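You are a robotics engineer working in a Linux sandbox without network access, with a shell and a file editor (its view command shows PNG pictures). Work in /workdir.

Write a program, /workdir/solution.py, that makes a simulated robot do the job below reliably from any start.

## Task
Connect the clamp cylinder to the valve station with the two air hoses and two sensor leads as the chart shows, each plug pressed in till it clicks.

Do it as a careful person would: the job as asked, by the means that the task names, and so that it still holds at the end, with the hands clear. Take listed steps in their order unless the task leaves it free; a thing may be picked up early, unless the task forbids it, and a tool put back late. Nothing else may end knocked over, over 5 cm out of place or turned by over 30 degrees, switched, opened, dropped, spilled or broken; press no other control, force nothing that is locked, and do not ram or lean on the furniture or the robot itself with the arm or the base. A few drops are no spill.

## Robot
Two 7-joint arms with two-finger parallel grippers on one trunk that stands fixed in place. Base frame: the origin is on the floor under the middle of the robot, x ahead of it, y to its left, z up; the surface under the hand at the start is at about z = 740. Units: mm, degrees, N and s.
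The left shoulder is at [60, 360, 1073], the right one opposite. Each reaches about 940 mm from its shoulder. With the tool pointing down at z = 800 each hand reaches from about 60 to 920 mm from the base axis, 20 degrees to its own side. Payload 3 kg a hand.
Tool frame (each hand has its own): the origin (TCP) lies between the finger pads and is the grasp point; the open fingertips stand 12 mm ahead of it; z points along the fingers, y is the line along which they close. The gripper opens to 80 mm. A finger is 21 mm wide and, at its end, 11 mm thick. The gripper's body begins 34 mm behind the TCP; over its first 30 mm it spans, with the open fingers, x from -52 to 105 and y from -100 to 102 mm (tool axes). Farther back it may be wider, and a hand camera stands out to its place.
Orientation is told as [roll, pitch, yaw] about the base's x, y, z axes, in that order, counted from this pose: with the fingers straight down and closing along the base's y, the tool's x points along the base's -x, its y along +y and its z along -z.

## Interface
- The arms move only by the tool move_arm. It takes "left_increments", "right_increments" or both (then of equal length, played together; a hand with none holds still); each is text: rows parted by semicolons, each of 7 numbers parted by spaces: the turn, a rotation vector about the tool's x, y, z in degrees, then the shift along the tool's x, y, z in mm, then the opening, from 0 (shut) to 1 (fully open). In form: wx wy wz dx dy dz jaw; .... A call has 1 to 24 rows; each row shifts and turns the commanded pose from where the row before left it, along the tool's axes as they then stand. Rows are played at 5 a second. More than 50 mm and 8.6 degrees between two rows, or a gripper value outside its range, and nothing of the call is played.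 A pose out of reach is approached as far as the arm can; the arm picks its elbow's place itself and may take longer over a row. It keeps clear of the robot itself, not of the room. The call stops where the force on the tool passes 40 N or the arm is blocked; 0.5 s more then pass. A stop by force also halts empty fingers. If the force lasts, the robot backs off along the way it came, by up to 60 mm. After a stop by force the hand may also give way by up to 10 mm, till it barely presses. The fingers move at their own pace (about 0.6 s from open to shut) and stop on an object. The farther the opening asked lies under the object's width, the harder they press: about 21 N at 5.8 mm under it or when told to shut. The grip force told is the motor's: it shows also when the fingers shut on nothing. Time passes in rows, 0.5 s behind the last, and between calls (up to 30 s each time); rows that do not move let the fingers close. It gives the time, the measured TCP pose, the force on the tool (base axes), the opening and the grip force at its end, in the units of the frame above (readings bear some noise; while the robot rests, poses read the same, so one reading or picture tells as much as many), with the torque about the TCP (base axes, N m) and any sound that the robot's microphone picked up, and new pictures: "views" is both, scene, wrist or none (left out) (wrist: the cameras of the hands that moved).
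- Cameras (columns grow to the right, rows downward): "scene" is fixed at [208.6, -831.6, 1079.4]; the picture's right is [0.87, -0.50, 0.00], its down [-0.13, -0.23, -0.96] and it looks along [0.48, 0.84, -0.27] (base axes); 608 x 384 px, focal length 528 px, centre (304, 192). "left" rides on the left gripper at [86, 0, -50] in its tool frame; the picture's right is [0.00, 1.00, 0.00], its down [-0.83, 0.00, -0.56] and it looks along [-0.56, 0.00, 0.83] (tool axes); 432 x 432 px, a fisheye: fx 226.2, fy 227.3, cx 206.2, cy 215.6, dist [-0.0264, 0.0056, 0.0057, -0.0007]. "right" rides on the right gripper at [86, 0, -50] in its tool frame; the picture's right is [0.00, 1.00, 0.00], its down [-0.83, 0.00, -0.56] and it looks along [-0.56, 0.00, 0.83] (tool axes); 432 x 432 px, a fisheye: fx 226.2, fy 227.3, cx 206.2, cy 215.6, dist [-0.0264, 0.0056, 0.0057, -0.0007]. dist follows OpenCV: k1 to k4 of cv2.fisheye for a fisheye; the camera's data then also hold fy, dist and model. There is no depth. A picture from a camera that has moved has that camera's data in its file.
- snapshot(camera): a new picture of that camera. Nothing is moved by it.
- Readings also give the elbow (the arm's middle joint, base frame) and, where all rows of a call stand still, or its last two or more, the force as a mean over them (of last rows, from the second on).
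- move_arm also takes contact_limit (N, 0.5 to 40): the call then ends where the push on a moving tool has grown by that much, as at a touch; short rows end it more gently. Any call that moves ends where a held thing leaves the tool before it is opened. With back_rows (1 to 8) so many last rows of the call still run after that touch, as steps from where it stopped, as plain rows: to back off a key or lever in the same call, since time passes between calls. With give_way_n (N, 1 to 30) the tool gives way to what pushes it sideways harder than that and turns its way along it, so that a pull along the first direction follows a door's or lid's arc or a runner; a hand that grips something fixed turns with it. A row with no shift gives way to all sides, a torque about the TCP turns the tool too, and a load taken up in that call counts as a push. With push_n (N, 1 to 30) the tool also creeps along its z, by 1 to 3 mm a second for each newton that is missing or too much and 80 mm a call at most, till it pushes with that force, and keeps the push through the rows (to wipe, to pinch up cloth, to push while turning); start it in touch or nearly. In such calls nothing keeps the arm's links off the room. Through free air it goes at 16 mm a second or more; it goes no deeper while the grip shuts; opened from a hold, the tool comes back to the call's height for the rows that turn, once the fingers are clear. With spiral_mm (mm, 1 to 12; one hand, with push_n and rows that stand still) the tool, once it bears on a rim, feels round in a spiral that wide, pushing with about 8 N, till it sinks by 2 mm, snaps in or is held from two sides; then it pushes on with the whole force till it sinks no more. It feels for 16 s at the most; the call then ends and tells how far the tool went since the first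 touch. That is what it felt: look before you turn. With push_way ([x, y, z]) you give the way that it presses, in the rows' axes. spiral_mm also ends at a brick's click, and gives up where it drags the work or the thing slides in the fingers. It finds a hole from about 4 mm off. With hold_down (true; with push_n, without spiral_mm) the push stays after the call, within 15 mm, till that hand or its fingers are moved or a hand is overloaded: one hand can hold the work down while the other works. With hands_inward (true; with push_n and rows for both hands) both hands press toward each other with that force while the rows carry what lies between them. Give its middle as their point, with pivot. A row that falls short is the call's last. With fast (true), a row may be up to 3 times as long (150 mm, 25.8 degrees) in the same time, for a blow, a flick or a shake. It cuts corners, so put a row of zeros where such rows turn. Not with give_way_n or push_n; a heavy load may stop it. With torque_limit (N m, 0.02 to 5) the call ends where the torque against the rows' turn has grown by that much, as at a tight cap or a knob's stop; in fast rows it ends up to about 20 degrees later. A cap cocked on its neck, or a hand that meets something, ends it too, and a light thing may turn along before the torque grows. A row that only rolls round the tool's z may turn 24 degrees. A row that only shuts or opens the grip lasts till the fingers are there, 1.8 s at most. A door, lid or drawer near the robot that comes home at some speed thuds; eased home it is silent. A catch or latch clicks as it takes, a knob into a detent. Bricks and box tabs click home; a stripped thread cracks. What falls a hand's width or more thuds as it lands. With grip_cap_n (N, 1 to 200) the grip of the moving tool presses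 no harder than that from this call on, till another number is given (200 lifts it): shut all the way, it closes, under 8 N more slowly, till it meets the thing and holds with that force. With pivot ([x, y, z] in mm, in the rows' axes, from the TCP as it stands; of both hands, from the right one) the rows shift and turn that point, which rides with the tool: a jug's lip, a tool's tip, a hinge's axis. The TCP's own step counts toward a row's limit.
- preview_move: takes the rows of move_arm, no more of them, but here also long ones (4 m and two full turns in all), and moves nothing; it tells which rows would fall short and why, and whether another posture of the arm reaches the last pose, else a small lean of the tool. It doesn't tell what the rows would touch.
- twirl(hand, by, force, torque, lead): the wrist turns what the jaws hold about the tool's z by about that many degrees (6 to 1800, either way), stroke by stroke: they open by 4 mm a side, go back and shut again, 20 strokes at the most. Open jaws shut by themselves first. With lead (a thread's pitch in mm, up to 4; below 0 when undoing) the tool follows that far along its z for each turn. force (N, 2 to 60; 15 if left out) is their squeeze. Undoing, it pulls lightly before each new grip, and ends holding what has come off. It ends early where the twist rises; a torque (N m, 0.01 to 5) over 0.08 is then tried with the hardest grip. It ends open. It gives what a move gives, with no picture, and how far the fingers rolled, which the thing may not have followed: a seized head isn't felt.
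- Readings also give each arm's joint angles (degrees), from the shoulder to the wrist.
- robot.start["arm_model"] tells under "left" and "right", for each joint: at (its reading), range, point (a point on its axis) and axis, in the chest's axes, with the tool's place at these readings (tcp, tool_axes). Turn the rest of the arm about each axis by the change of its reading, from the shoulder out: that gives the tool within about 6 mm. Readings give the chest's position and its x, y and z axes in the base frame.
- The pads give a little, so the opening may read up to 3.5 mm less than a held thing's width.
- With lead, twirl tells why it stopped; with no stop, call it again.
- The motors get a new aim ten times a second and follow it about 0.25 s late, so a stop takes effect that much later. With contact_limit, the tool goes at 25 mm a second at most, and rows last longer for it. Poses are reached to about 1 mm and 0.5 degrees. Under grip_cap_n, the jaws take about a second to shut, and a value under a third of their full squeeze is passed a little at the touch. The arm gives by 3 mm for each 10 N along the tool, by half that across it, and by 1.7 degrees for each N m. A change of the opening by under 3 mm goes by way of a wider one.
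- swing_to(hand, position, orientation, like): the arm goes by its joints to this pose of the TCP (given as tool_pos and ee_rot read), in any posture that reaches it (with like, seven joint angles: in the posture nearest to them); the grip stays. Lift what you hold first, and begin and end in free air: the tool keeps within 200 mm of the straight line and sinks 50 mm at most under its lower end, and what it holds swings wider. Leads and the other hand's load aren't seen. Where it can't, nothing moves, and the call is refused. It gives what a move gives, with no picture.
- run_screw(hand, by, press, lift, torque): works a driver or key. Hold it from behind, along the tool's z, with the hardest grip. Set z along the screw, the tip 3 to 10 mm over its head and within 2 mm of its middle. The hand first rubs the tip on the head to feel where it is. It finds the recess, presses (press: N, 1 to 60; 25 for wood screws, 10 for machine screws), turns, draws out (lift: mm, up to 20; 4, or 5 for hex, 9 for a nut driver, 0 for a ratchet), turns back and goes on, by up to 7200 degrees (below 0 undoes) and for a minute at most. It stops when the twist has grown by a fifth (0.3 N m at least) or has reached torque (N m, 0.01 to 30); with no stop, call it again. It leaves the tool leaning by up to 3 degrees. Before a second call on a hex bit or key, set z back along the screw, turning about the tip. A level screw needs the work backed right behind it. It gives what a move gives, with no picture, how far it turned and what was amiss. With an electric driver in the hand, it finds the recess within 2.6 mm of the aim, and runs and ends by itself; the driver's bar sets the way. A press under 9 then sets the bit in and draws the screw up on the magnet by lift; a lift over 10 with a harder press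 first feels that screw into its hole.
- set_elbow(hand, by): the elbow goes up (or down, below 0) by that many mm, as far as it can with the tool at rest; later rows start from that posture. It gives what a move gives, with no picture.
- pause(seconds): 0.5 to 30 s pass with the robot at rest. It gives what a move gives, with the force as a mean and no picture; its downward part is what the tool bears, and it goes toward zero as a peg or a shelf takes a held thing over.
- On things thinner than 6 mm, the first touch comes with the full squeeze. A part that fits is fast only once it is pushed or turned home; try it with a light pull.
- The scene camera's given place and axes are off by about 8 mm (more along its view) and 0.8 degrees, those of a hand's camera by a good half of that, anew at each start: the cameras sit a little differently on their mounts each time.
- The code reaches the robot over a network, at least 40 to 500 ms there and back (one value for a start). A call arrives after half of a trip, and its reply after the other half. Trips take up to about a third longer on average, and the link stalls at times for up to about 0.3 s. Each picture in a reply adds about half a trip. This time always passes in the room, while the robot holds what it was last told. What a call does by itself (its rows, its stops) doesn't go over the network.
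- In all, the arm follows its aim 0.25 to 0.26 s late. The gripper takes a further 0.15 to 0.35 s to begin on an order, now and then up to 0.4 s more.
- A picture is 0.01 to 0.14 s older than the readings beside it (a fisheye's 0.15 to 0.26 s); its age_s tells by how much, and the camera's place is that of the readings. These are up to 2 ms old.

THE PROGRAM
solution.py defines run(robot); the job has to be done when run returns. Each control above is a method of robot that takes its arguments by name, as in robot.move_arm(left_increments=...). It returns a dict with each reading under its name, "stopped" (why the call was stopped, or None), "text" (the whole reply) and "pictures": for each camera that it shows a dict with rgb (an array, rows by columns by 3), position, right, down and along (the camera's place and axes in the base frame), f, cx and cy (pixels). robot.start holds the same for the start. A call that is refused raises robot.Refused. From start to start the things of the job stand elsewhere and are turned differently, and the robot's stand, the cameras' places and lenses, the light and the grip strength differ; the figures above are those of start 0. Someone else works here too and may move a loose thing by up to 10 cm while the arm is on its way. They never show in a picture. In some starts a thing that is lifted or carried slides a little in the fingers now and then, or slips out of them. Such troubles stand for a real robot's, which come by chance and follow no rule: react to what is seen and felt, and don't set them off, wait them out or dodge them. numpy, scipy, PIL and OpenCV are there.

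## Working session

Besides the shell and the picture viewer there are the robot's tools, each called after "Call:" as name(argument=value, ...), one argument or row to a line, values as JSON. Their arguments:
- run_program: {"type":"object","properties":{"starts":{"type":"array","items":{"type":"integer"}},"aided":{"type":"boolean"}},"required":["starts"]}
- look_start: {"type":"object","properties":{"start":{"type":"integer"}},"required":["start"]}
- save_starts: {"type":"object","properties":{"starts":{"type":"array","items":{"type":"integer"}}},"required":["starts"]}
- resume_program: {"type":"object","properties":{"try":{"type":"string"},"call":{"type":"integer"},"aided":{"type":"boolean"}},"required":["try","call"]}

Start 0 reads:
time_s: 0.0
left_tool_pos: [577.2, 134.7, 1083.0]
left_ee_rot: [0.0, 0.0, 0.0]
left_force: [1.2, 0.1, -0.8]
left_moment: [-0.02, 0.0, 0.01]
left_width: 79.9
left_grip_force: 0.1
left_joint angles: [18.3, 2.4, 5.3, 113.8, -0.2, 63.8, 23.7]
left_elbow: [149.9, 323.0, 1385.0]
right_tool_pos: [483.1, -292.9, 1034.9]
right_ee_rot: [0.0, 0.0, 0.0]
right_force: [-0.2, -0.2, -0.3]
right_moment: [0.0, 0.0, 0.02]
right_width: 79.9
right_grip_force: 0.1
right_joint angles: [4.3, -18.2, 4.6, 143.8, 1.8, 54.3, 7.6]
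right_elbow: [40.2, -353.6, 1397.3]
chest position: [-0.1, -0.1, 1073.0]
chest axes: [[1.0, 0.0, 0.0], [0.0, 1.0, 0.0], [0.0, 0.0, 1.0]]
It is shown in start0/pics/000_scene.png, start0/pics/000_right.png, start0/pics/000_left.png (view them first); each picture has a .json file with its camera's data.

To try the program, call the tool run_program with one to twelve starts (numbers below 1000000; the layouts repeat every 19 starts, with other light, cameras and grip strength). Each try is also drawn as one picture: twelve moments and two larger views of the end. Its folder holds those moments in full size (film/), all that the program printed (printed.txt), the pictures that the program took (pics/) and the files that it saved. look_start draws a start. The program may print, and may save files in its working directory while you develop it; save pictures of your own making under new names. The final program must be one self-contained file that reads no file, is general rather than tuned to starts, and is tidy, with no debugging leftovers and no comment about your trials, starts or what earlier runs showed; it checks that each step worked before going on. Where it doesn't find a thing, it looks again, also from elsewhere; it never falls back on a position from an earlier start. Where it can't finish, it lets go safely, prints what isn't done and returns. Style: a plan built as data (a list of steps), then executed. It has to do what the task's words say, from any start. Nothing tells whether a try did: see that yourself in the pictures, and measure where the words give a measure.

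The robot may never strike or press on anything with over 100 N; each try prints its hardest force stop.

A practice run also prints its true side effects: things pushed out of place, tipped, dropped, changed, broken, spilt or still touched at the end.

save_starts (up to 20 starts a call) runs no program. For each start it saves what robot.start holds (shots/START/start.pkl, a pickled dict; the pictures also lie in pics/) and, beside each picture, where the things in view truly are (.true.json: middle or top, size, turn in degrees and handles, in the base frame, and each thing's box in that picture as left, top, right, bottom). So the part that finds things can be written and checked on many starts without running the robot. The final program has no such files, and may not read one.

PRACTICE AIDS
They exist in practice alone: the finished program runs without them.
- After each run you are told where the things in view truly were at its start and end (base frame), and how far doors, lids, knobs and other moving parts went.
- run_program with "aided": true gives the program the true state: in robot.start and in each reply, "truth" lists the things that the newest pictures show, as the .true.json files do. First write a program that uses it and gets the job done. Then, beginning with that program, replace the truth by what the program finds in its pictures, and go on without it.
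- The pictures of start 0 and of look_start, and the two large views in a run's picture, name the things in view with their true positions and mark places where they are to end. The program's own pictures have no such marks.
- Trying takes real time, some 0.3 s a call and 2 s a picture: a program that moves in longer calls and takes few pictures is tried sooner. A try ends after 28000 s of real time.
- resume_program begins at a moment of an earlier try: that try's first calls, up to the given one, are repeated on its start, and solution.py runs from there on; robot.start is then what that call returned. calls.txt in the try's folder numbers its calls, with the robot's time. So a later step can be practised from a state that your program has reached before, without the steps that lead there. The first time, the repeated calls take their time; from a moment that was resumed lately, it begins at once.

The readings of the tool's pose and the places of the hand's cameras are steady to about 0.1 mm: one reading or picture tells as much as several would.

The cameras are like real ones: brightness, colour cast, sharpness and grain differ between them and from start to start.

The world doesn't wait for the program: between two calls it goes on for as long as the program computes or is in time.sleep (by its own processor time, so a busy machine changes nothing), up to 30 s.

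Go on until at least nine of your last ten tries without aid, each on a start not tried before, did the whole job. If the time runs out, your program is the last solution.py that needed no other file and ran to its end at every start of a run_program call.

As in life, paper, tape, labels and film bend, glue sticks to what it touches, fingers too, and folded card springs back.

```bash
cd /workdir; ls -laR . | head -50; cat start0/pics/*.json; nproc; free -g; python3 -c "import cv2, scipy, numpy; print(cv2.__version__, scipy.__version__, numpy.__version__)"; pip list 2>/dev/null
```

```text
.:
total 16
drwxr-xr-x  4 agent agent 4096 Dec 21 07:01 .
drwxr-xr-x 22 root  root  4096 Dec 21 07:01 ..
drwxr-xr-x  2 agent agent 4096 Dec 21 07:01 pics
drwxr-xr-x  3 agent agent 4096 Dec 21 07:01 start0

./pics:
total 8
drwxr-xr-x 2 agent agent 4096 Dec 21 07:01 .
drwxr-xr-x 4 agent agent 4096 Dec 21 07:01 ..

./start0:
total 12
drwxr-xr-x 3 agent agent 4096 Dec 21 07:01 .
drwxr-xr-x 4 agent agent 4096 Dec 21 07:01 ..
drwxr-xr-x 2 agent agent 4096 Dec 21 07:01 pics

./start0/pics:
total 816
drwxr-xr-x 2 agent agent   4096 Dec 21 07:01 .
drwxr-xr-x 3 agent agent   4096 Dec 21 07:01 ..
-rw-r--r-- 1 agent agent    268 Jan  1  1970 000_left.json
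-rw-r--r-- 1 agent agent 232100 Jan  1  1970 000_left.png
-rw-r--r-- 1 agent agent    272 Jan  1  1970 000_right.json
-rw-r--r-- 1 agent agent 250561 Jan  1  1970 000_right.png
-rw-r--r-- 1 agent agent    196 Jan  1  1970 000_scene.json
-rw-r--r-- 1 agent agent 324051 Jan  1  1970 000_scene.png
{"position": [491.4, 134.2, 1133.6], "right": [0.0004, 1.0, 0.0], "down": [0.8275, -0.0004, 0.5614], "along": [0.5614, -0.0002, -0.8275], "f": 226.2, "cx": 206.2, "cy": 215.6, "fy": 227.3, "dist": [-0.0264, 0.0056, 0.0057, -0.0007], "model": "fisheye", "age_s": 0.251}{"position": [396.4, -292.4, 1085.2], "right": [0.0009, 1.0, 0.0004], "down": [0.8276, -0.0009, 0.5613], "along": [0.5613, -0.0003, -0.8276], "f": 226.2, "cx": 206.2, "cy": 215.6, "fy": 227.3, "dist": [-0.0264, 0.0056, 0.0057, -0.0007], "model": "fisheye", "age_s": 0.225}{"position": [208.6, -831.6, 1079.4], "right": [0.8669, -0.4986, 0.0], "down": [-0.1335, -0.2322, -0.9635], "along": [0.4803, 0.8352, -0.2678], "f": 527.5, "cx": 304.0, "cy": 192.0, "age_s": 0.03}2
               total        used        free      shared  buff/cache   available
Mem:               3           0           3           0           0           3
Swap:              0           0           0
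4.12.0 1.16.1 2.3.5
```

View /workdir/start0/pics/000_scene.png

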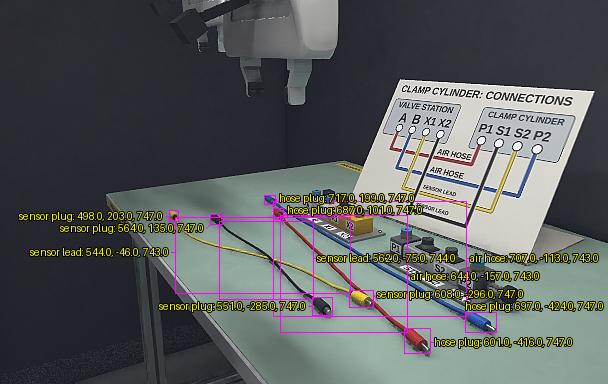

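View /workdir/start0/pics/000_left.png

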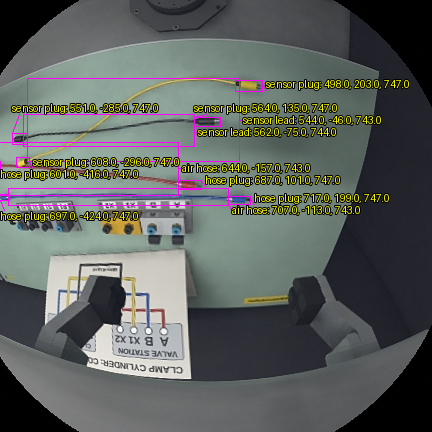

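View /workdir/start0/pics/000_right.png

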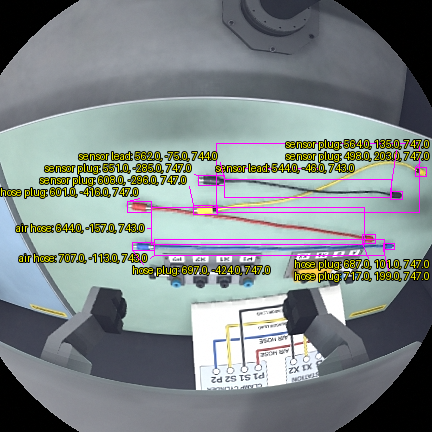

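Call:
save_starts(
  starts=[0,1,2,3,4,5,6,7,8,9,10,11,12,13,14,15,16,17,18],
)

```text
shots/0: start.pkl, pics/000_scene.true.json, pics/000_right.true.json, pics/000_left.true.json
shots/1: start.pkl, pics/000_scene.true.json, pics/000_right.true.json, pics/000_left.true.json
shots/2: start.pkl, pics/000_scene.true.json, pics/000_right.true.json, pics/000_left.true.json
shots/3: start.pkl, pics/000_scene.true.json, pics/000_right.true.json, pics/000_left.true.json
shots/4: start.pkl, pics/000_scene.true.json, pics/000_right.true.json, pics/000_left.true.json
shots/5: start.pkl, pics/000_scene.true.json, pics/000_right.true.json, pics/000_left.true.json
shots/6: start.pkl, pics/000_scene.true.json, pics/000_right.true.json, pics/000_left.true.json
shots/7: start.pkl, pics/000_scene.true.json, pics/000_right.true.json, pics/000_left.true.json
shots/8: start.pkl, pics/000_scene.true.json, pics/000_right.true.json, pics/000_left.true.json
shots/9: start.pkl, pics/000_scene.true.json, pics/000_right.true.json, pics/000_left.true.json
shots/10: start.pkl, pics/000_scene.true.json, pics/000_right.true.json, pics/000_left.true.json
shots/11: start.pkl, pics/000_scene.true.json, pics/000_right.true.json, pics/000_left.true.json
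shots/12: start.pkl, pics/000_scene.true.json, pics/000_right.true.json, pics/000_left.true.json
shots/13: start.pkl, pics/000_scene.true.json, pics/000_right.true.json, pics/000_left.true.json
shots/14: start.pkl, pics/000_scene.true.json, pics/000_right.true.json, pics/000_left.true.json
shots/15: start.pkl, pics/000_scene.true.json, pics/000_right.true.json, pics/000_left.true.json
shots/16: start.pkl, pics/000_scene.true.json, pics/000_right.true.json, pics/000_left.true.json
shots/17: start.pkl, pics/000_scene.true.json, pics/000_right.true.json, pics/000_left.true.json
shots/18: start.pkl, pics/000_scene.true.json, pics/000_right.true.json, pics/000_left.true.json
```

```bash
cd /workdir; ls shots/0 shots/0/pics; python3 -c "
import json
d=json.load(open('shots/0/pics/000_scene.true.json'))
print(json.dumps(d)[:6000])
import pickle
s=pickle.load(open('shots/0/start.pkl','rb'))
for k,v in s.items():
    if k!='pictures': print(k,':',v)
for k,v in s['pictures'].items():
    print(k,{a:(b if a!='rgb' else b.shape) for a,b in v.items()})
"
```

```text
shots/0:
pics
start.pkl

shots/0/pics:
000_left.json
000_left.png
000_left.true.json
000_right.json
000_right.png
000_right.true.json
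000_scene.json
000_scene.png
000_scene.true.json
{"time_s": 0.0, "things": [{"name": "air hose", "centre": [644.0, -157.0, 743.0], "corners": [[683.0, 79.0, 747.0], [683.0, 79.0, 747.0], [604.0, -394.0, 747.0], [604.0, -394.0, 747.0]], "top_z": 747.0, "box": [280, 215, 407, 332]}, {"name": "hose plug", "centre": [687.0, 101.0, 747.0], "size": [14.0, 14.0, 46.0], "yaw": -26.0, "tilt": 90, "foot_top_z": [740.0, 754.0], "box": [273, 208, 283, 219]}, {"name": "hose plug", "centre": [601.0, -416.0, 747.0], "size": [14.0, 14.0, 46.0], "yaw": -168.0, "tilt": 90, "foot_top_z": [740.0, 754.0], "box": [404, 328, 430, 353]}, {"name": "air hose", "centre": [707.0, -113.0, 743.0], "corners": [[717.0, 177.0, 747.0], [717.0, 177.0, 747.0], [698.0, -402.0, 747.0], [698.0, -402.0, 747.0]], "top_z": 747.0, "box": [273, 201, 466, 316]}, {"name": "hose plug", "centre": [717.0, 199.0, 747.0], "size": [14.0, 14.0, 46.0], "yaw": -10.0, "tilt": 90, "foot_top_z": [740.0, 754.0], "box": [264, 195, 275, 204]}, {"name": "hose plug", "centre": [697.0, -424.0, 747.0], "size": [14.0, 14.0, 46.0], "yaw": -12.0, "tilt": 90, "foot_top_z": [740.0, 754.0], "box": [465, 312, 496, 332]}, {"name": "sensor lead", "centre": [544.0, -46.0, 743.0], "corners": [[607.0, -275.0, 747.0], [496.0, 182.0, 747.0], [496.0, 182.0, 747.0], [607.0, -275.0, 747.0]], "top_z": 747.0, "box": [175, 217, 350, 293]}, {"name": "sensor plug", "centre": [498.0, 203.0, 747.0], "size": [14.0, 14.0, 43.0], "yaw": 175.0, "tilt": 90, "foot_top_z": [737.0, 757.0], "box": [169, 210, 178, 221]}, {"name": "sensor plug", "centre": [608.0, -296.0, 747.0], "size": [14.0, 14.0, 43.0], "yaw": 4.0, "tilt": 90, "foot_top_z": [737.0, 757.0], "box": [349, 290, 373, 307]}, {"name": "sensor lead", "centre": [562.0, -75.0, 744.0], "corners": [[564.0, 114.0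, 747.0], [564.0, 114.0, 747.0], [553.0, -265.0, 747.0], [553.0, -265.0, 747.0]], "top_z": 747.0, "box": [219, 221, 313, 299]}, {"name": "sensor plug", "centre": [564.0, 135.0, 747.0], "size": [14.0, 14.0, 43.0], "yaw": -179.0, "tilt": 90, "foot_top_z": [737.0, 757.0], "box": [210, 214, 222, 224]}, {"name": "sensor plug", "centre": [551.0, -285.0, 747.0], "size": [14.0, 14.0, 43.0], "yaw": -4.0, "tilt": 90, "foot_top_z": [737.0, 757.0], "box": [312, 297, 332, 315]}]}
stopped : None
text : time_s: 0.0
left_tool_pos: [577.2, 134.7, 1083.0]
left_ee_rot: [0.0, 0.0, 0.0]
left_force: [1.2, 0.1, -0.8]
left_moment: [-0.02, 0.0, 0.01]
left_width: 79.9
left_grip_force: 0.1
left_joint angles: [18.3, 2.4, 5.3, 113.8, -0.2, 63.8, 23.7]
left_elbow: [149.9, 323.0, 1385.0]
right_tool_pos: [483.1, -292.9, 1034.9]
right_ee_rot: [0.0, 0.0, 0.0]
right_force: [-0.2, -0.2, -0.3]
right_moment: [0.0, 0.0, 0.02]
right_width: 79.9
right_grip_force: 0.1
right_joint angles: [4.3, -18.2, 4.6, 143.8, 1.8, 54.3, 7.6]
right_elbow: [40.2, -353.6, 1397.3]
chest position: [-0.1, -0.1, 1073.0]
chest axes: [[1.0, 0.0, 0.0], [0.0, 1.0, 0.0], [0.0, 0.0, 1.0]]
time_s : 0.0
left_tool_pos : [577.2, 134.7, 1083.0]
left_ee_rot : [0.0, 0.0, 0.0]
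left_force : [1.2, 0.1, -0.8]
left_moment : [-0.02, 0.0, 0.01]
left_width : 79.9
left_grip_force : 0.1
left_joint angles : [18.3, 2.4, 5.3, 113.8, -0.2, 63.8, 23.7]
left_elbow : [149.9, 323.0, 1385.0]
right_tool_pos : [483.1, -292.9, 1034.9]
right_ee_rot : [0.0, 0.0, 0.0]
right_force : [-0.2, -0.2, -0.3]
right_moment : [0.0, 0.0, 0.02]
right_width : 79.9
right_grip_force : 0.1
right_joint angles : [4.3, -18.2, 4.6, 143.8, 1.8, 54.3, 7.6]
right_elbow : [40.2, -353.6, 1397.3]
chest position : [-0.1, -0.1, 1073.0]
chest axes : [[1.0, 0.0, 0.0], [0.0, 1.0, 0.0], [0.0, 0.0, 1.0]]
arm_model : {'left': {'at': [18.29, 2.36, 5.31, 113.8, -0.24, 63.85, 23.71], 'range': [[-164.0, 164.0], [-99.0, 99.0], [-164.0, 164.0], [6.0, 174.0], [-164.0, 164.0], [-33.0, 179.0], [-209.0, 119.0]], 'point': [[60.0, 360.0, 0.0], [60.0, 360.0, 0.0], [72.4, 355.9, 315.7], [147.9, 322.9, 312.3], [496.9, 170.0, 217.1], [496.9, 170.0, 217.1], [577.5, 134.7, 110.1]], 'axis': [[0.0, 0.0, -1.0], [0.3138, 0.9495, 0.0], [-0.0391, 0.0129, -0.9992], [0.4003, 0.9164, -0.0038], [-0.8219, 0.3608, 0.4408], [0.402, 0.9156, 0.0], [0.0, 0.0, 1.0]], 'slides': [False, False, False, False, False, False, False], 'tcp': [577.5, 134.7, 10.1], 'tool_axes': [[-1.0, 0.0, 0.0], [0.0, 1.0, 0.0], [0.0, 0.0, -1.0]]}, 'right': {'at': [4.27, -18.16, 4.59, 143.79, 1.76, 54.33, 7.61], 'range': [[-164.0, 164.0], [-99.0, 99.0], [-164.0, 164.0], [6.0, 174.0], [-164.0, 164.0], [-33.0, 179.0], [-209.0, 119.0]], 'point': [[60.0, -360.0, 0.0], [60.0, -360.0, 0.0], [-38.2, -367.3, 300.3], [39.2, -354.9, 325.9], [395.7, -304.8, 168.9], [395.7, -304.8, 168.9], [483.0, -293.1, 61.9]], 'axis': [[0.0, 0.0, 1.0], [-0.0744, 0.9972, 0.0], [-0.3108, -0.0232, 0.9502], [-0.1501, 0.9884, -0.025], [0.8052, 0.1075, -0.5832], [-0.1324, 0.9912, 0.0], [-0.0001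, 0.0, -1.0]], 'slides': [False, False, False, False, False, False, False], 'tcp': [482.9, -293.1, -38.1], 'tool_axes': [[-1.0, 0.0, 0.0001], [0.0, 1.0, 0.0], [-0.0001, 0.0, -1.0]]}}
scene {'position': array([ 208.6, -831.6, 1079.4]), 'right': array([ 0.8669, -0.4986,  0.    ]), 'down': array([-0.1335, -0.2322, -0.9635]), 'along': array([ 0.4803,  0.8352, -0.2678]), 'f': 527.5, 'cx': 304.0, 'cy': 192.0, 'age_s': 0.03, 'rgb': (384, 608, 3)}
right {'position': array([ 396.4, -292.4, 1085.2]), 'right': array([9.e-04, 1.e+00, 4.e-04]), 'down': array([ 0.8276, -0.0009,  0.5613]), 'along': array([ 5.613e-01, -3.000e-04, -8.276e-01]), 'f': 226.2, 'cx': 206.2, 'cy': 215.6, 'fy': 227.3, 'dist': array([-0.0264,  0.0056,  0.0057, -0.0007]), 'model': 'fisheye', 'age_s': 0.225, 'rgb': (432, 432, 3)}
left {'position': array([ 491.4,  134.2, 1133.6]), 'right': array([4.e-04, 1.e+00, 0.e+00]), 'down': array([ 8.275e-01, -4.000e-04,  5.614e-01]), 'along': array([ 5.614e-01, -2.000e-04, -8.275e-01]), 'f': 226.2, 'cx': 206.2, 'cy': 215.6, 'fy': 227.3, 'dist': array([-0.0264,  0.0056,  0.0057, -0.0007]), 'model': 'fisheye', 'age_s': 0.251, 'rgb': (432, 432, 3)}
```

```bash
cd /workdir; mkdir -p tmp; python3 -c "
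import cv2,numpy as np,pickle
ims=[pickle.load(open(f'shots/{i}/start.pkl','rb'))['pictures']['scene']['rgb'][:,:,::-1].copy() for i in range(19)]
for i,im in enumerate(ims): cv2.putText(im,str(i),(5,25),0,0.8,(0,255,255),2)
ims.append(np.zeros_like(ims[0]));ims.append(np.zeros_like(ims[0]))
cv2.imwrite('tmp/s1.png',np.vstack([np.hstack(ims[r*3:r*3+3]) for r in range(3)]))
cv2.imwrite('tmp/s2.png',np.vstack([np.hstack(ims[r*3:r*3+3]) for r in range(3,7)]))
"
```

```text
(no output)
```

View /workdir/tmp/s1.png

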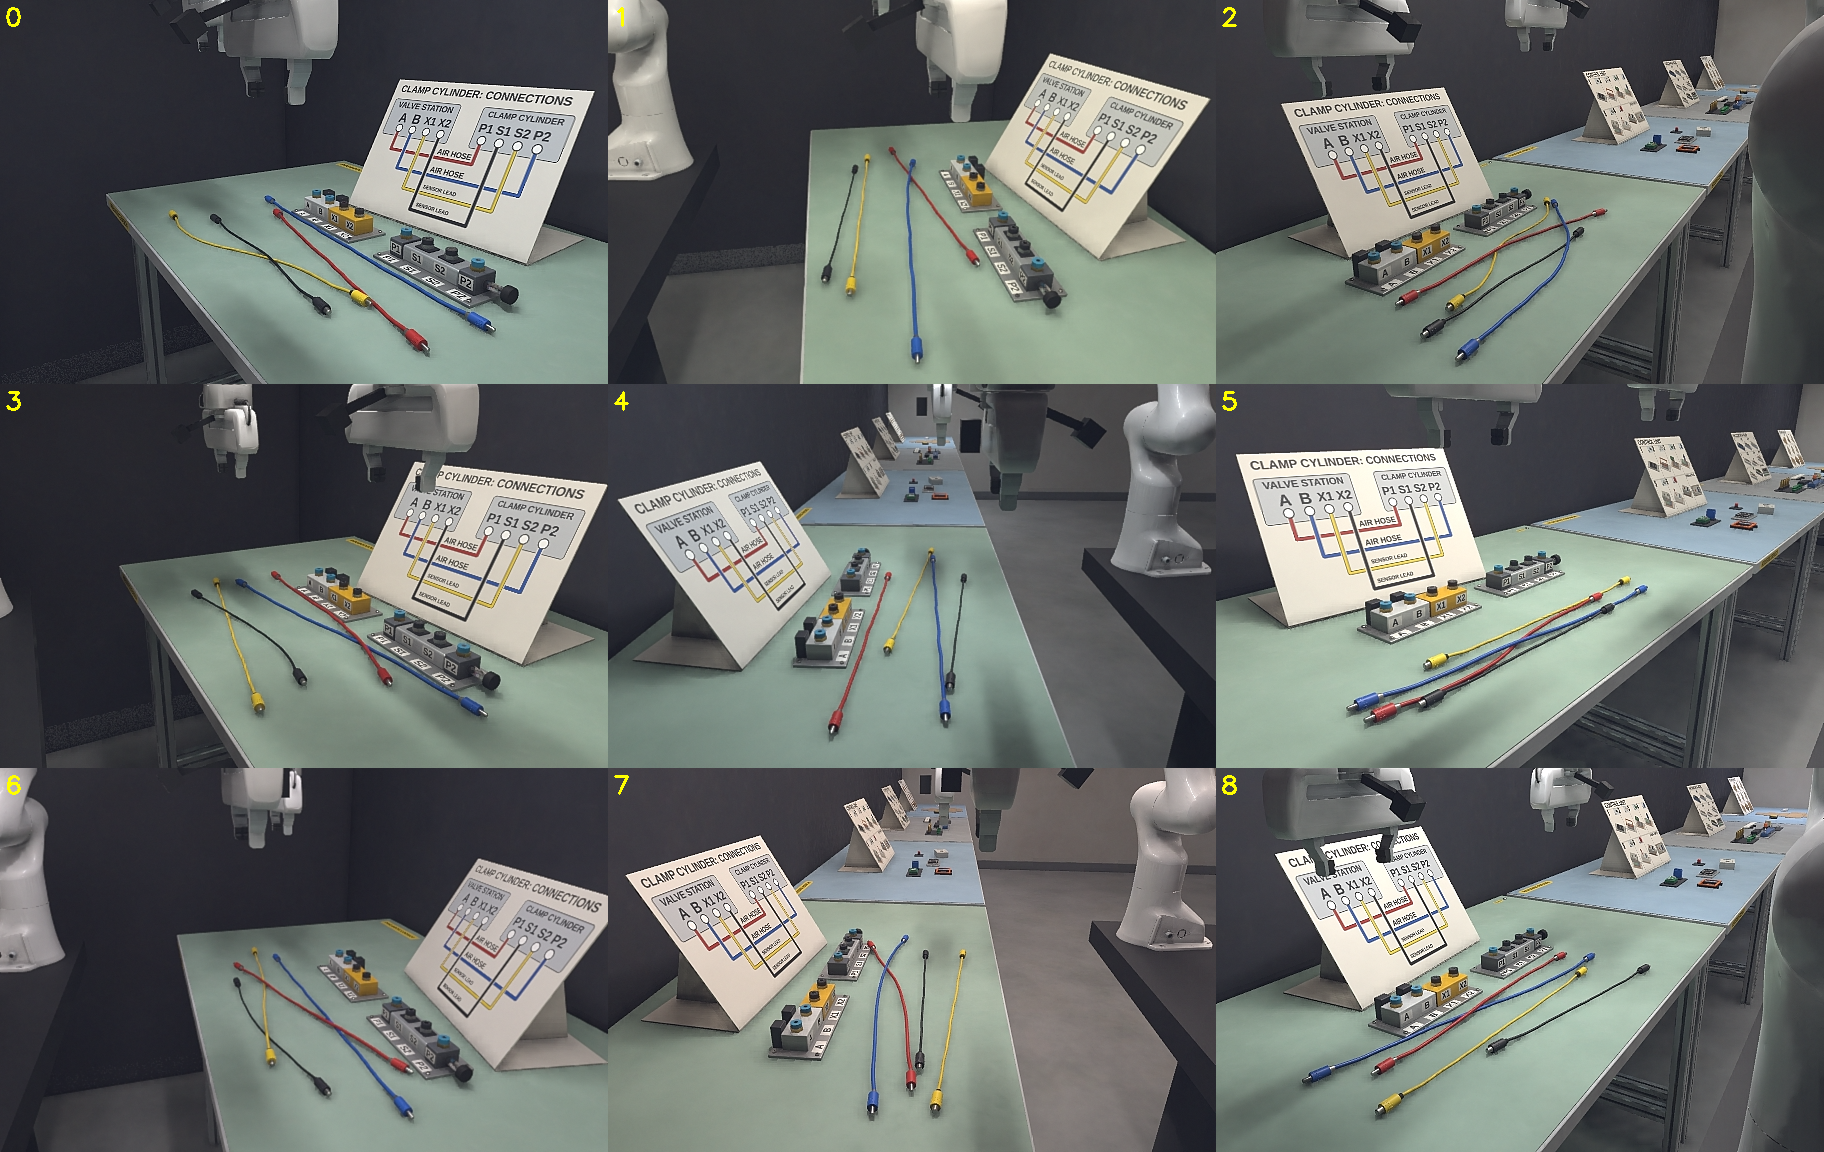

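View /workdir/tmp/s2.png

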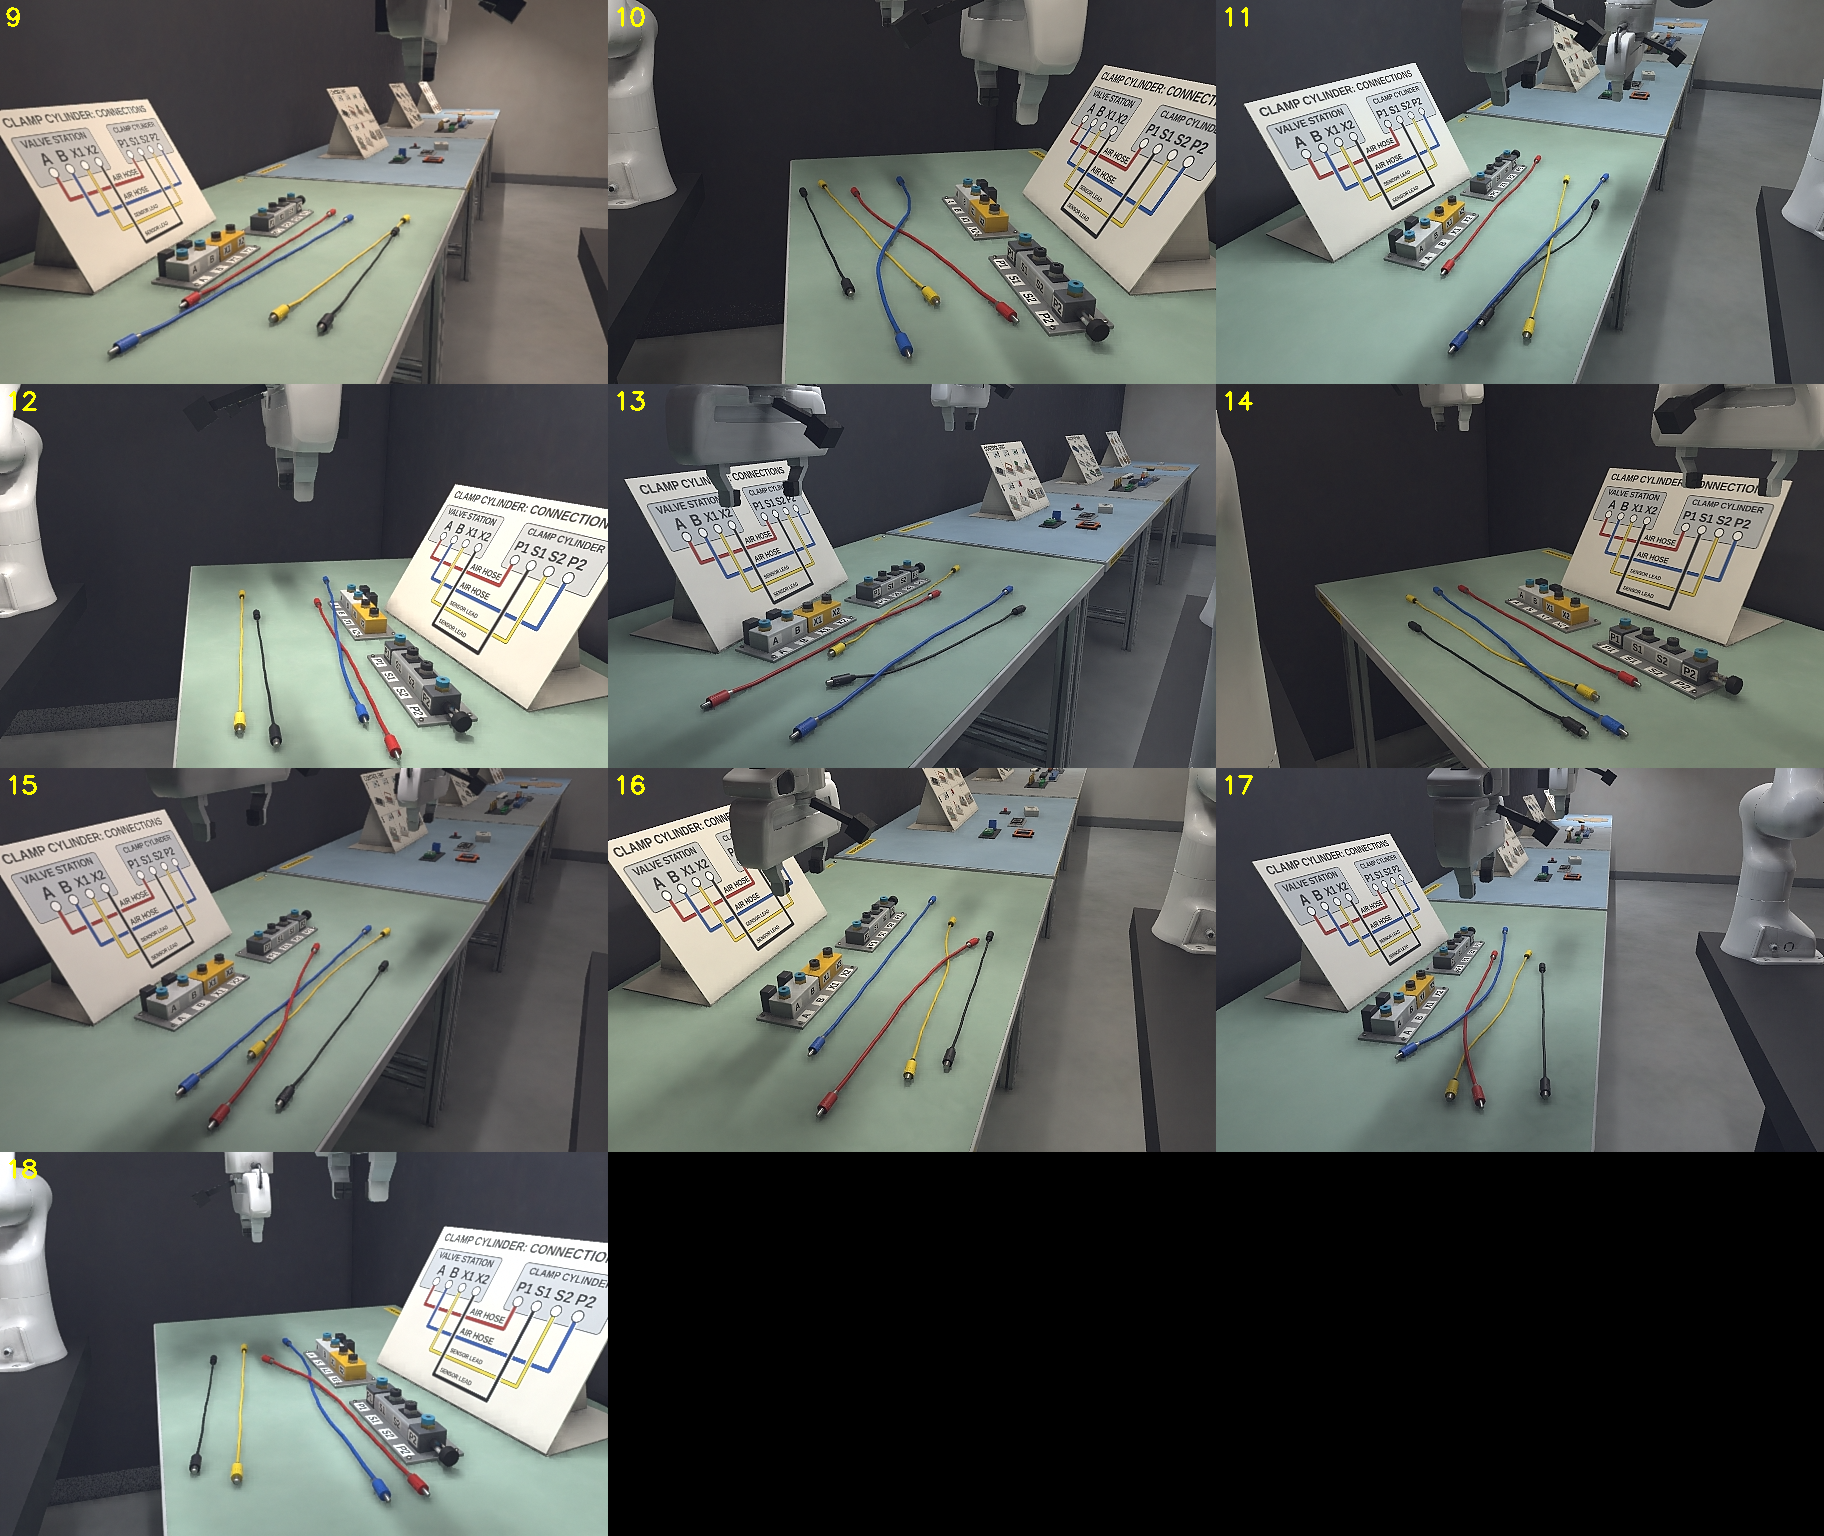

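```bash
cd /workdir; python3 -c "
import json,pickle
for i in range(19):
    s=pickle.load(open(f'shots/{i}/start.pkl','rb'))
    print(i,'L',s['left_tool_pos'],s['left_ee_rot'],'R',s['right_tool_pos'],s['right_ee_rot'],'chest',s['chest position'], s['arm_model']['left']['point'][0],s['arm_model']['right']['point'][0], {k:(v['f'],v['cx'],v['cy'],v['rgb'].shape) for k,v in s['pictures'].items() if k!='scene'})
    d=json.load(open(f'shots/{i}/pics/000_scene.true.json'))
    print('   ',[ (t['name'][0],[int(x) for x in t['centre']],t.get('yaw'),t.get('tilt')) for t in d['things'] if 'plug' in t['name']], set(t['name'] for t in d['things'])-{'air hose','hose plug','sensor lead','sensor plug'})
"
```

```text
0 L [577.2, 134.7, 1083.0] [0.0, 0.0, 0.0] R [483.1, -292.9, 1034.9] [0.0, 0.0, 0.0] chest [-0.1, -0.1, 1073.0] [60.0, 360.0, 0.0] [60.0, -360.0, 0.0] {'right': (226.2, 206.2, 215.6, (432, 432, 3)), 'left': (226.2, 206.2, 215.6, (432, 432, 3))}
    [('h', [687, 101, 747], -26.0, 90), ('h', [601, -416, 747], -168.0, 90), ('h', [717, 199, 747], -10.0, 90), ('h', [697, -424, 747], -12.0, 90), ('s', [498, 203, 747], 175.0, 90), ('s', [608, -296, 747], 4.0, 90), ('s', [564, 135, 747], -179.0, 90), ('s', [551, -285, 747], -4.0, 90)] set()
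1 L [593.9, 245.6, 1093.8] [0.0, 0.0, 0.0] R [600.2, -315.4, 1060.7] [0.0, 0.0, 0.0] chest [0.1, 0.1, 1073.1] [60.0, 360.0, 0.0] [60.0, -360.0, 0.0] {'right': (226.2, 206.2, 215.6, (432, 432, 3)), 'left': (226.2, 206.2, 215.6, (432, 432, 3))}
    [('h', [629, 350, 747], 3.0, 90), ('h', [692, -170, 747], 8.0, 90), ('h', [667, 256, 748], -106.0, 85), ('h', [561, -358, 747], -10.0, 90), ('s', [559, 303, 747], -20.0, 90), ('s', [486, -213, 747], -19.0, 90), ('s', [524, 241, 747], -13.0, 90), ('s', [451, -174, 747], -13.0, 90)] set()
2 L [606.5, 235.5, 1059.2] [0.0, 0.0, 0.0] R [609.2, -258.7, 1104.6] [0.0, 0.0, 0.0] chest [0.0, 0.0, 1073.0] [60.0, 360.0, 0.0] [60.0, -360.0, 0.0] {'right': (226.2, 206.2, 215.6, (432, 432, 3)), 'left': (226.2, 206.2, 215.6, (432, 432, 3))}
    [('h', [577, 198, 747], 8.0, 90), ('h', [478, -311, 747], -26.0, 90), ('h', [423, 259, 747], 1.0, 90), ('h', [595, -320, 747], -142.0, 89), ('s', [507, 174, 747], -177.0, 90), ('s', [617, -324, 747], 30.0, 90), ('s', [491, 243, 747], -6.0, 90), ('s', [469, -176, 747], 136.0, 90)] {'connection chart'}
3 L [541.2, 213.2, 1005.0] [0.0, 0.0, 0.0] R [586.7, -251.3, 1037.4] [0.0, 0.0, 0.0] chest [0.1, -0.0, 1073.0] [60.0, 360.0, 0.0] [60.0, -360.0, 0.0] {'right': (226.2, 206.2, 215.6, (432, 432, 3)), 'left': (226.2, 206.2, 215.6, (432, 432, 3))}
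    [('h', [670, 302, 747], -4.0, 90), ('h', [608, -216, 747], 169.0, 88), ('h', [579, 284, 747], -4.0, 90), ('h', [662, -333, 747], -1.0, 90), ('s', [532, 312, 747], -23.0, 90), ('s', [419, -196, 747], -23.0, 90), ('s', [470, 256, 747], 8.0, 90), ('s', [500, -158, 747], 171.0, 90)] {'connection chart'}
4 L [504.7, 214.5, 1033.4] [0.0, 0.0, 0.0] R [574.2, -255.5, 1057.6] [0.0, 0.0, 0.0] chest [0.2, 0.1, 1073.2] [60.0, 360.0, 0.0] [60.0, -360.0, 0.0] {'right': (226.2, 206.2, 215.6, (432, 432, 3)), 'left': (226.2, 206.2, 215.6, (432, 432, 3))}
    [('h', [709, 289, 747], -17.0, 90), ('h', [692, -235, 747], -19.0, 90), ('h', [567, 259, 747], 3.0, 90), ('h', [589, -364, 747], -1.0, 90), ('s', [659, 91, 747], -19.0, 90), ('s', [594, -426, 747], -18.0, 90), ('s', [558, 189, 747], 0.0, 90), ('s', [516, -229, 747], -1.0, 90)] set()
5 L [506.5, 205.1, 1059.5] [0.0, 0.1, -0.1] R [475.3, -202.6, 1087.2] [0.0, 0.0, 0.0] chest [-0.1, 0.1, 1073.0] [60.0, 360.0, 0.0] [60.0, -360.0, 0.0] {'right': (226.2, 206.2, 215.6, (432, 432, 3)), 'left': (226.2, 206.2, 215.6, (432, 432, 3))}
    [('h', [569, 291, 747], -12.0, 90), ('h', [582, -229, 747], -14.0, 90), ('h', [604, 289, 747], 172.0, 90), ('h', [536, -331, 747], -4.0, 90), ('s', [619, 159, 747], -14.0, 90), ('s', [589, -361, 747], -14.0, 90), ('s', [549, 232, 747], -2.0, 90), ('s', [536, -188, 747], 178.0, 90)] set()
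6 L [652.1, 173.5, 1064.5] [0.0, 0.0, 0.0] R [486.7, -268.9, 1089.4] [0.0, 0.0, 0.0] chest [-0.1, 0.1, 1072.9] [60.0, 360.0, 0.0] [60.0, -360.0, 0.0] {'right': (226.2, 206.2, 215.6, (432, 432, 3)), 'left': (226.2, 206.2, 215.6, (432, 432, 3))}
    [('h', [537, 151, 747], 16.0, 90), ('h', [699, -348, 747], -159.0, 90), ('h', [640, 185, 747], -2.0, 90), ('h', [653, -439, 747], -3.0, 90), ('s', [598, 247, 747], -7.0, 90), ('s', [513, -267, 747], 178.0, 88), ('s', [517, 53, 747], 179.0, 90), ('s', [565, -363, 747], 9.0, 90)] set()
7 L [543.3, 278.6, 1092.9] [0.0, 0.0, 0.0] R [600.2, -184.6, 1061.6] [0.0, 0.0, 0.0] chest [0.0, -0.1, 1073.0] [60.0, 360.0, 0.0] [60.0, -360.0, 0.0] {'right': (226.2, 206.2, 215.6, (432, 432, 3)), 'left': (226.2, 206.2, 215.6, (432, 432, 3))}
    [('h', [626, 296, 747], 6.0, 90), ('h', [770, -203, 753], -156.0, 96), ('h', [673, 347, 747], 6.0, 91), ('h', [693, -272, 747], 172.0, 90), ('s', [588, 336, 747], -16.0, 90), ('s', [546, -183, 747], -16.0, 90), ('s', [617, 248, 747], 0.0, 90), ('s', [634, -172, 747], 0.0, 90)] set()
8 L [594.1, 333.5, 1038.6] [0.0, 0.0, 0.0] R [598.5, -219.6, 1027.7] [0.0, 0.0, 0.0] chest [-0.0, 0.1, 1073.2] [60.0, 360.0, 0.0] [60.0, -360.0, 0.0] {'right': (226.2, 206.2, 215.6, (432, 432, 3)), 'left': (226.2, 206.2, 215.6, (432, 432, 3))}
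    [('h', [585, 337, 747], 179.0, 90), ('h', [578, -186, 747], -9.0, 90), ('h', [648, 398, 747], -18.0, 90), ('h', [520, -212, 747], -180.0, 90), ('s', [515, 396, 747], -13.0, 90), ('s', [498, -125, 747], -13.0, 90), ('s', [480, 207, 747], -14.0, 90), ('s', [396, -206, 747], -14.0, 90)] {'connection chart'}
9 L [409.1, 33.7, 1051.2] [0.0, 0.0, 0.0] R [445.9, -279.7, 1096.5] [0.0, 0.0, 0.0] chest [-0.1, -0.1, 1073.0] [60.0, 360.0, 0.0] [60.0, -360.0, 0.0] {'right': (226.2, 206.2, 215.6, (432, 432, 3)), 'left': (226.2, 206.2, 215.6, (432, 432, 3))}
    [('h', [705, 99, 747], -18.0, 90), ('h', [674, -424, 747], -21.0, 90), ('h', [707, 230, 747], -16.0, 90), ('h', [623, -388, 747], -18.0, 90), ('s', [572, 94, 747], -19.0, 90), ('s', [506, -423, 747], -18.0, 90), ('s', [507, 98, 747], -3.0, 90), ('s', [507, -323, 747], -2.0, 90)] set()
10 L [573.2, 229.3, 1086.4] [0.0, 0.0, 0.0] R [593.4, -294.4, 1020.1] [0.0, 0.0, 0.0] chest [-0.2, -0.1, 1073.0] [60.0, 360.0, 0.0] [60.0, -360.0, 0.0] {'right': (226.2, 206.2, 215.6, (432, 432, 3)), 'left': (226.2, 206.2, 215.6, (432, 432, 3))}
    [('h', [500, 268, 747], 3.0, 90), ('h', [638, -235, 747], -49.0, 90), ('h', [607, 327, 747], -176.0, 90), ('h', [499, -277, 747], -171.0, 90), ('s', [437, 330, 747], 2.0, 90), ('s', [554, -177, 747], -14.0, 90), ('s', [395, 286, 747], 5.0, 90), ('s', [449, -132, 747], 5.0, 90)] set()
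11 L [549.8, 106.7, 1074.5] [0.0, 0.0, 0.0] R [475.7, -258.6, 997.0] [0.0, 0.0, 0.0] chest [-0.1, -0.1, 1073.0] [60.0, 360.0, 0.0] [60.0, -360.0, 0.0] {'right': (226.2, 206.2, 215.6, (432, 432, 3)), 'left': (226.2, 206.2, 215.6, (432, 432, 3))}
    [('h', [684, 88, 747], -175.0, 90), ('h', [710, -434, 747], 5.0, 90), ('h', [582, 235, 747], 0.0, 90), ('h', [517, -385, 747], 180.0, 90), ('s', [502, 174, 747], 13.0, 90), ('s', [601, -337, 747], 13.0, 90), ('s', [569, 175, 747], -3.0, 90), ('s', [505, -236, 747], -171.0, 90)] set()
12 L [616.9, 311.1, 1082.1] [0.0, 0.0, 0.0] R [554.9, -239.6, 1053.3] [0.0, 0.0, 0.0] chest [-0.0, 0.0, 1073.0] [60.0, 360.0, 0.0] [60.0, -360.0, 0.0] {'right': (226.2, 206.2, 215.6, (432, 432, 3)), 'left': (226.2, 206.2, 215.6, (432, 432, 3))}
    [('h', [696, 247, 747], -8.0, 90), ('h', [671, -276, 747], -13.0, 90), ('h', [755, 413, 747], 175.0, 90), ('h', [656, -202, 748], -7.0, 92), ('s', [537, 327, 747], -16.0, 90), ('s', [495, -193, 747], -16.0, 90), ('s', [556, 192, 747], -6.0, 90), ('s', [536, -229, 747], -5.0, 90)] set()
13 L [570.3, 294.2, 1018.7] [0.0, 0.0, 0.0] R [617.8, -307.2, 1085.9] [0.0, 0.0, 0.0] chest [0.0, 0.0, 1073.3] [60.0, 360.0, 0.0] [60.0, -360.0, 0.0] {'right': (226.2, 206.2, 215.6, (432, 432, 3)), 'left': (226.2, 206.2, 215.6, (432, 432, 3))}
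    [('h', [647, 328, 747], -37.0, 90), ('h', [611, -195, 747], -4.0, 90), ('h', [506, 319, 747], -15.0, 90), ('h', [492, -304, 747], -110.0, 90), ('s', [611, 127, 747], -2.0, 90), ('s', [660, -391, 747], -10.0, 90), ('s', [543, 202, 747], 148.0, 90), ('s', [429, -198, 747], -13.0, 90)] set()
14 L [533.1, 194.1, 1103.3] [0.0, 0.0, 0.0] R [579.2, -380.8, 1038.2] [0.0, 0.0, 0.0] chest [-0.0, -0.0, 1073.1] [60.0, 360.0, 0.0] [60.0, -360.0, 0.0] {'right': (226.2, 206.2, 215.6, (432, 432, 3)), 'left': (226.2, 206.2, 215.6, (432, 432, 3))}
    [('h', [582, 272, 747], -15.0, 90), ('h', [580, -252, 747], -18.0, 90), ('h', [529, 293, 747], -23.0, 90), ('h', [479, -328, 747], 3.0, 90), ('s', [459, 270, 747], -9.0, 90), ('s', [506, -247, 747], -3.0, 90), ('s', [404, 117, 747], 2.0, 90), ('s', [439, -302, 747], 2.0, 90)] set()
15 L [559.4, 192.5, 1077.9] [0.0, 0.0, 0.0] R [495.5, -310.6, 1009.3] [0.0, 0.0, 0.0] chest [0.0, 0.1, 1073.1] [60.0, 360.0, 0.0] [60.0, -360.0, 0.0] {'right': (226.2, 206.2, 215.6, (432, 432, 3)), 'left': (226.2, 206.2, 215.6, (432, 432, 3))}
    [('h', [542, 278, 747], 6.0, 90), ('h', [671, -227, 747], -166.0, 90), ('h', [613, 249, 747], -12.0, 90), ('h', [616, -375, 747], -13.0, 90), ('s', [577, 141, 747], 1.0, 90), ('s', [573, -378, 747], 176.0, 90), ('s', [490, 210, 747], 1.0, 90), ('s', [515, -210, 747], 1.0, 90)] set()
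16 L [644.5, 203.3, 995.6] [0.0, 0.0, 0.0] R [530.7, -281.5, 1094.7] [0.0, 0.0, 0.0] chest [0.1, -0.2, 1073.1] [60.0, 360.0, 0.0] [60.0, -360.0, 0.0] {'right': (226.2, 206.2, 215.6, (432, 432, 3)), 'left': (226.2, 206.2, 215.6, (432, 432, 3))}
    [('h', [556, 345, 747], -3.0, 90), ('h', [486, -171, 748], 166.0, 88), ('h', [625, 243, 747], -7.0, 90), ('h', [636, -381, 747], -9.0, 90), ('s', [477, 250, 747], -14.0, 90), ('s', [554, -263, 747], -1.0, 90), ('s', [433, 208, 747], 1.0, 90), ('s', [458, -213, 747], 1.0, 90)] {'connection chart'}
17 L [597.4, 190.5, 1010.0] [0.0, 0.0, 0.0] R [527.3, -231.8, 1072.7] [0.0, 0.0, 0.0] chest [-0.0, 0.3, 1072.9] [60.0, 360.0, 0.0] [60.0, -360.0, 0.0] {'right': (226.2, 206.2, 215.6, (432, 432, 3)), 'left': (226.2, 206.2, 215.6, (432, 432, 3))}
    [('h', [570, 312, 747], -62.0, 88), ('h', [673, -195, 747], -170.0, 90), ('h', [708, 228, 747], 155.0, 89), ('h', [688, -379, 747], 9.0, 90), ('s', [610, 305, 747], -154.0, 90), ('s', [595, -213, 747], -18.0, 90), ('s', [486, 276, 747], 6.0, 90), ('s', [550, -140, 747], 6.0, 90)] set()
18 L [517.2, 189.3, 1000.3] [0.0, 0.0, 0.0] R [537.7, -308.7, 1085.9] [0.0, 0.0, 0.0] chest [0.1, 0.0, 1073.3] [60.0, 360.0, 0.0] [60.0, -360.0, 0.0] {'right': (226.2, 206.2, 215.6, (432, 432, 3)), 'left': (226.2, 206.2, 215.6, (432, 432, 3))}
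    [('h', [536, 173, 747], 20.0, 89), ('h', [609, -340, 747], -178.0, 90), ('h', [604, 282, 747], -170.0, 90), ('h', [563, -338, 747], -11.0, 90), ('s', [503, 262, 747], -22.0, 90), ('s', [407, -250, 747], -22.0, 90), ('s', [430, 204, 747], -12.0, 90), ('s', [359, -211, 747], -12.0, 90)] set()
```

```bash
cd /workdir; python3 -c "
import cv2,numpy as np,pickle
ims=[]
for i,box in [(10,(320,160,520,360)),(5,(130,160,360,280)),(12,(320,180,500,384))]:
    im=pickle.load(open(f'shots/{i}/start.pkl','rb'))['pictures']['scene']['rgb'][:,:,::-1]
    c=im[box[1]:box[3],box[0]:box[2]]
    s=700/c.shape[0] if i!=5 else 4
    c=cv2.resize(c,None,fx=s,fy=s,interpolation=cv2.INTER_CUBIC)
    ims.append(c)
top=np.hstack([ims[0][:700],ims[2][:700]])
b=np.zeros((ims[1].shape[0],top.shape[1],3),np.uint8); b[:,:ims[1].shape[1]]=ims[1]
cv2.imwrite('tmp/z.png',np.vstack([top,b]))
"
```

```text
(no output)
```

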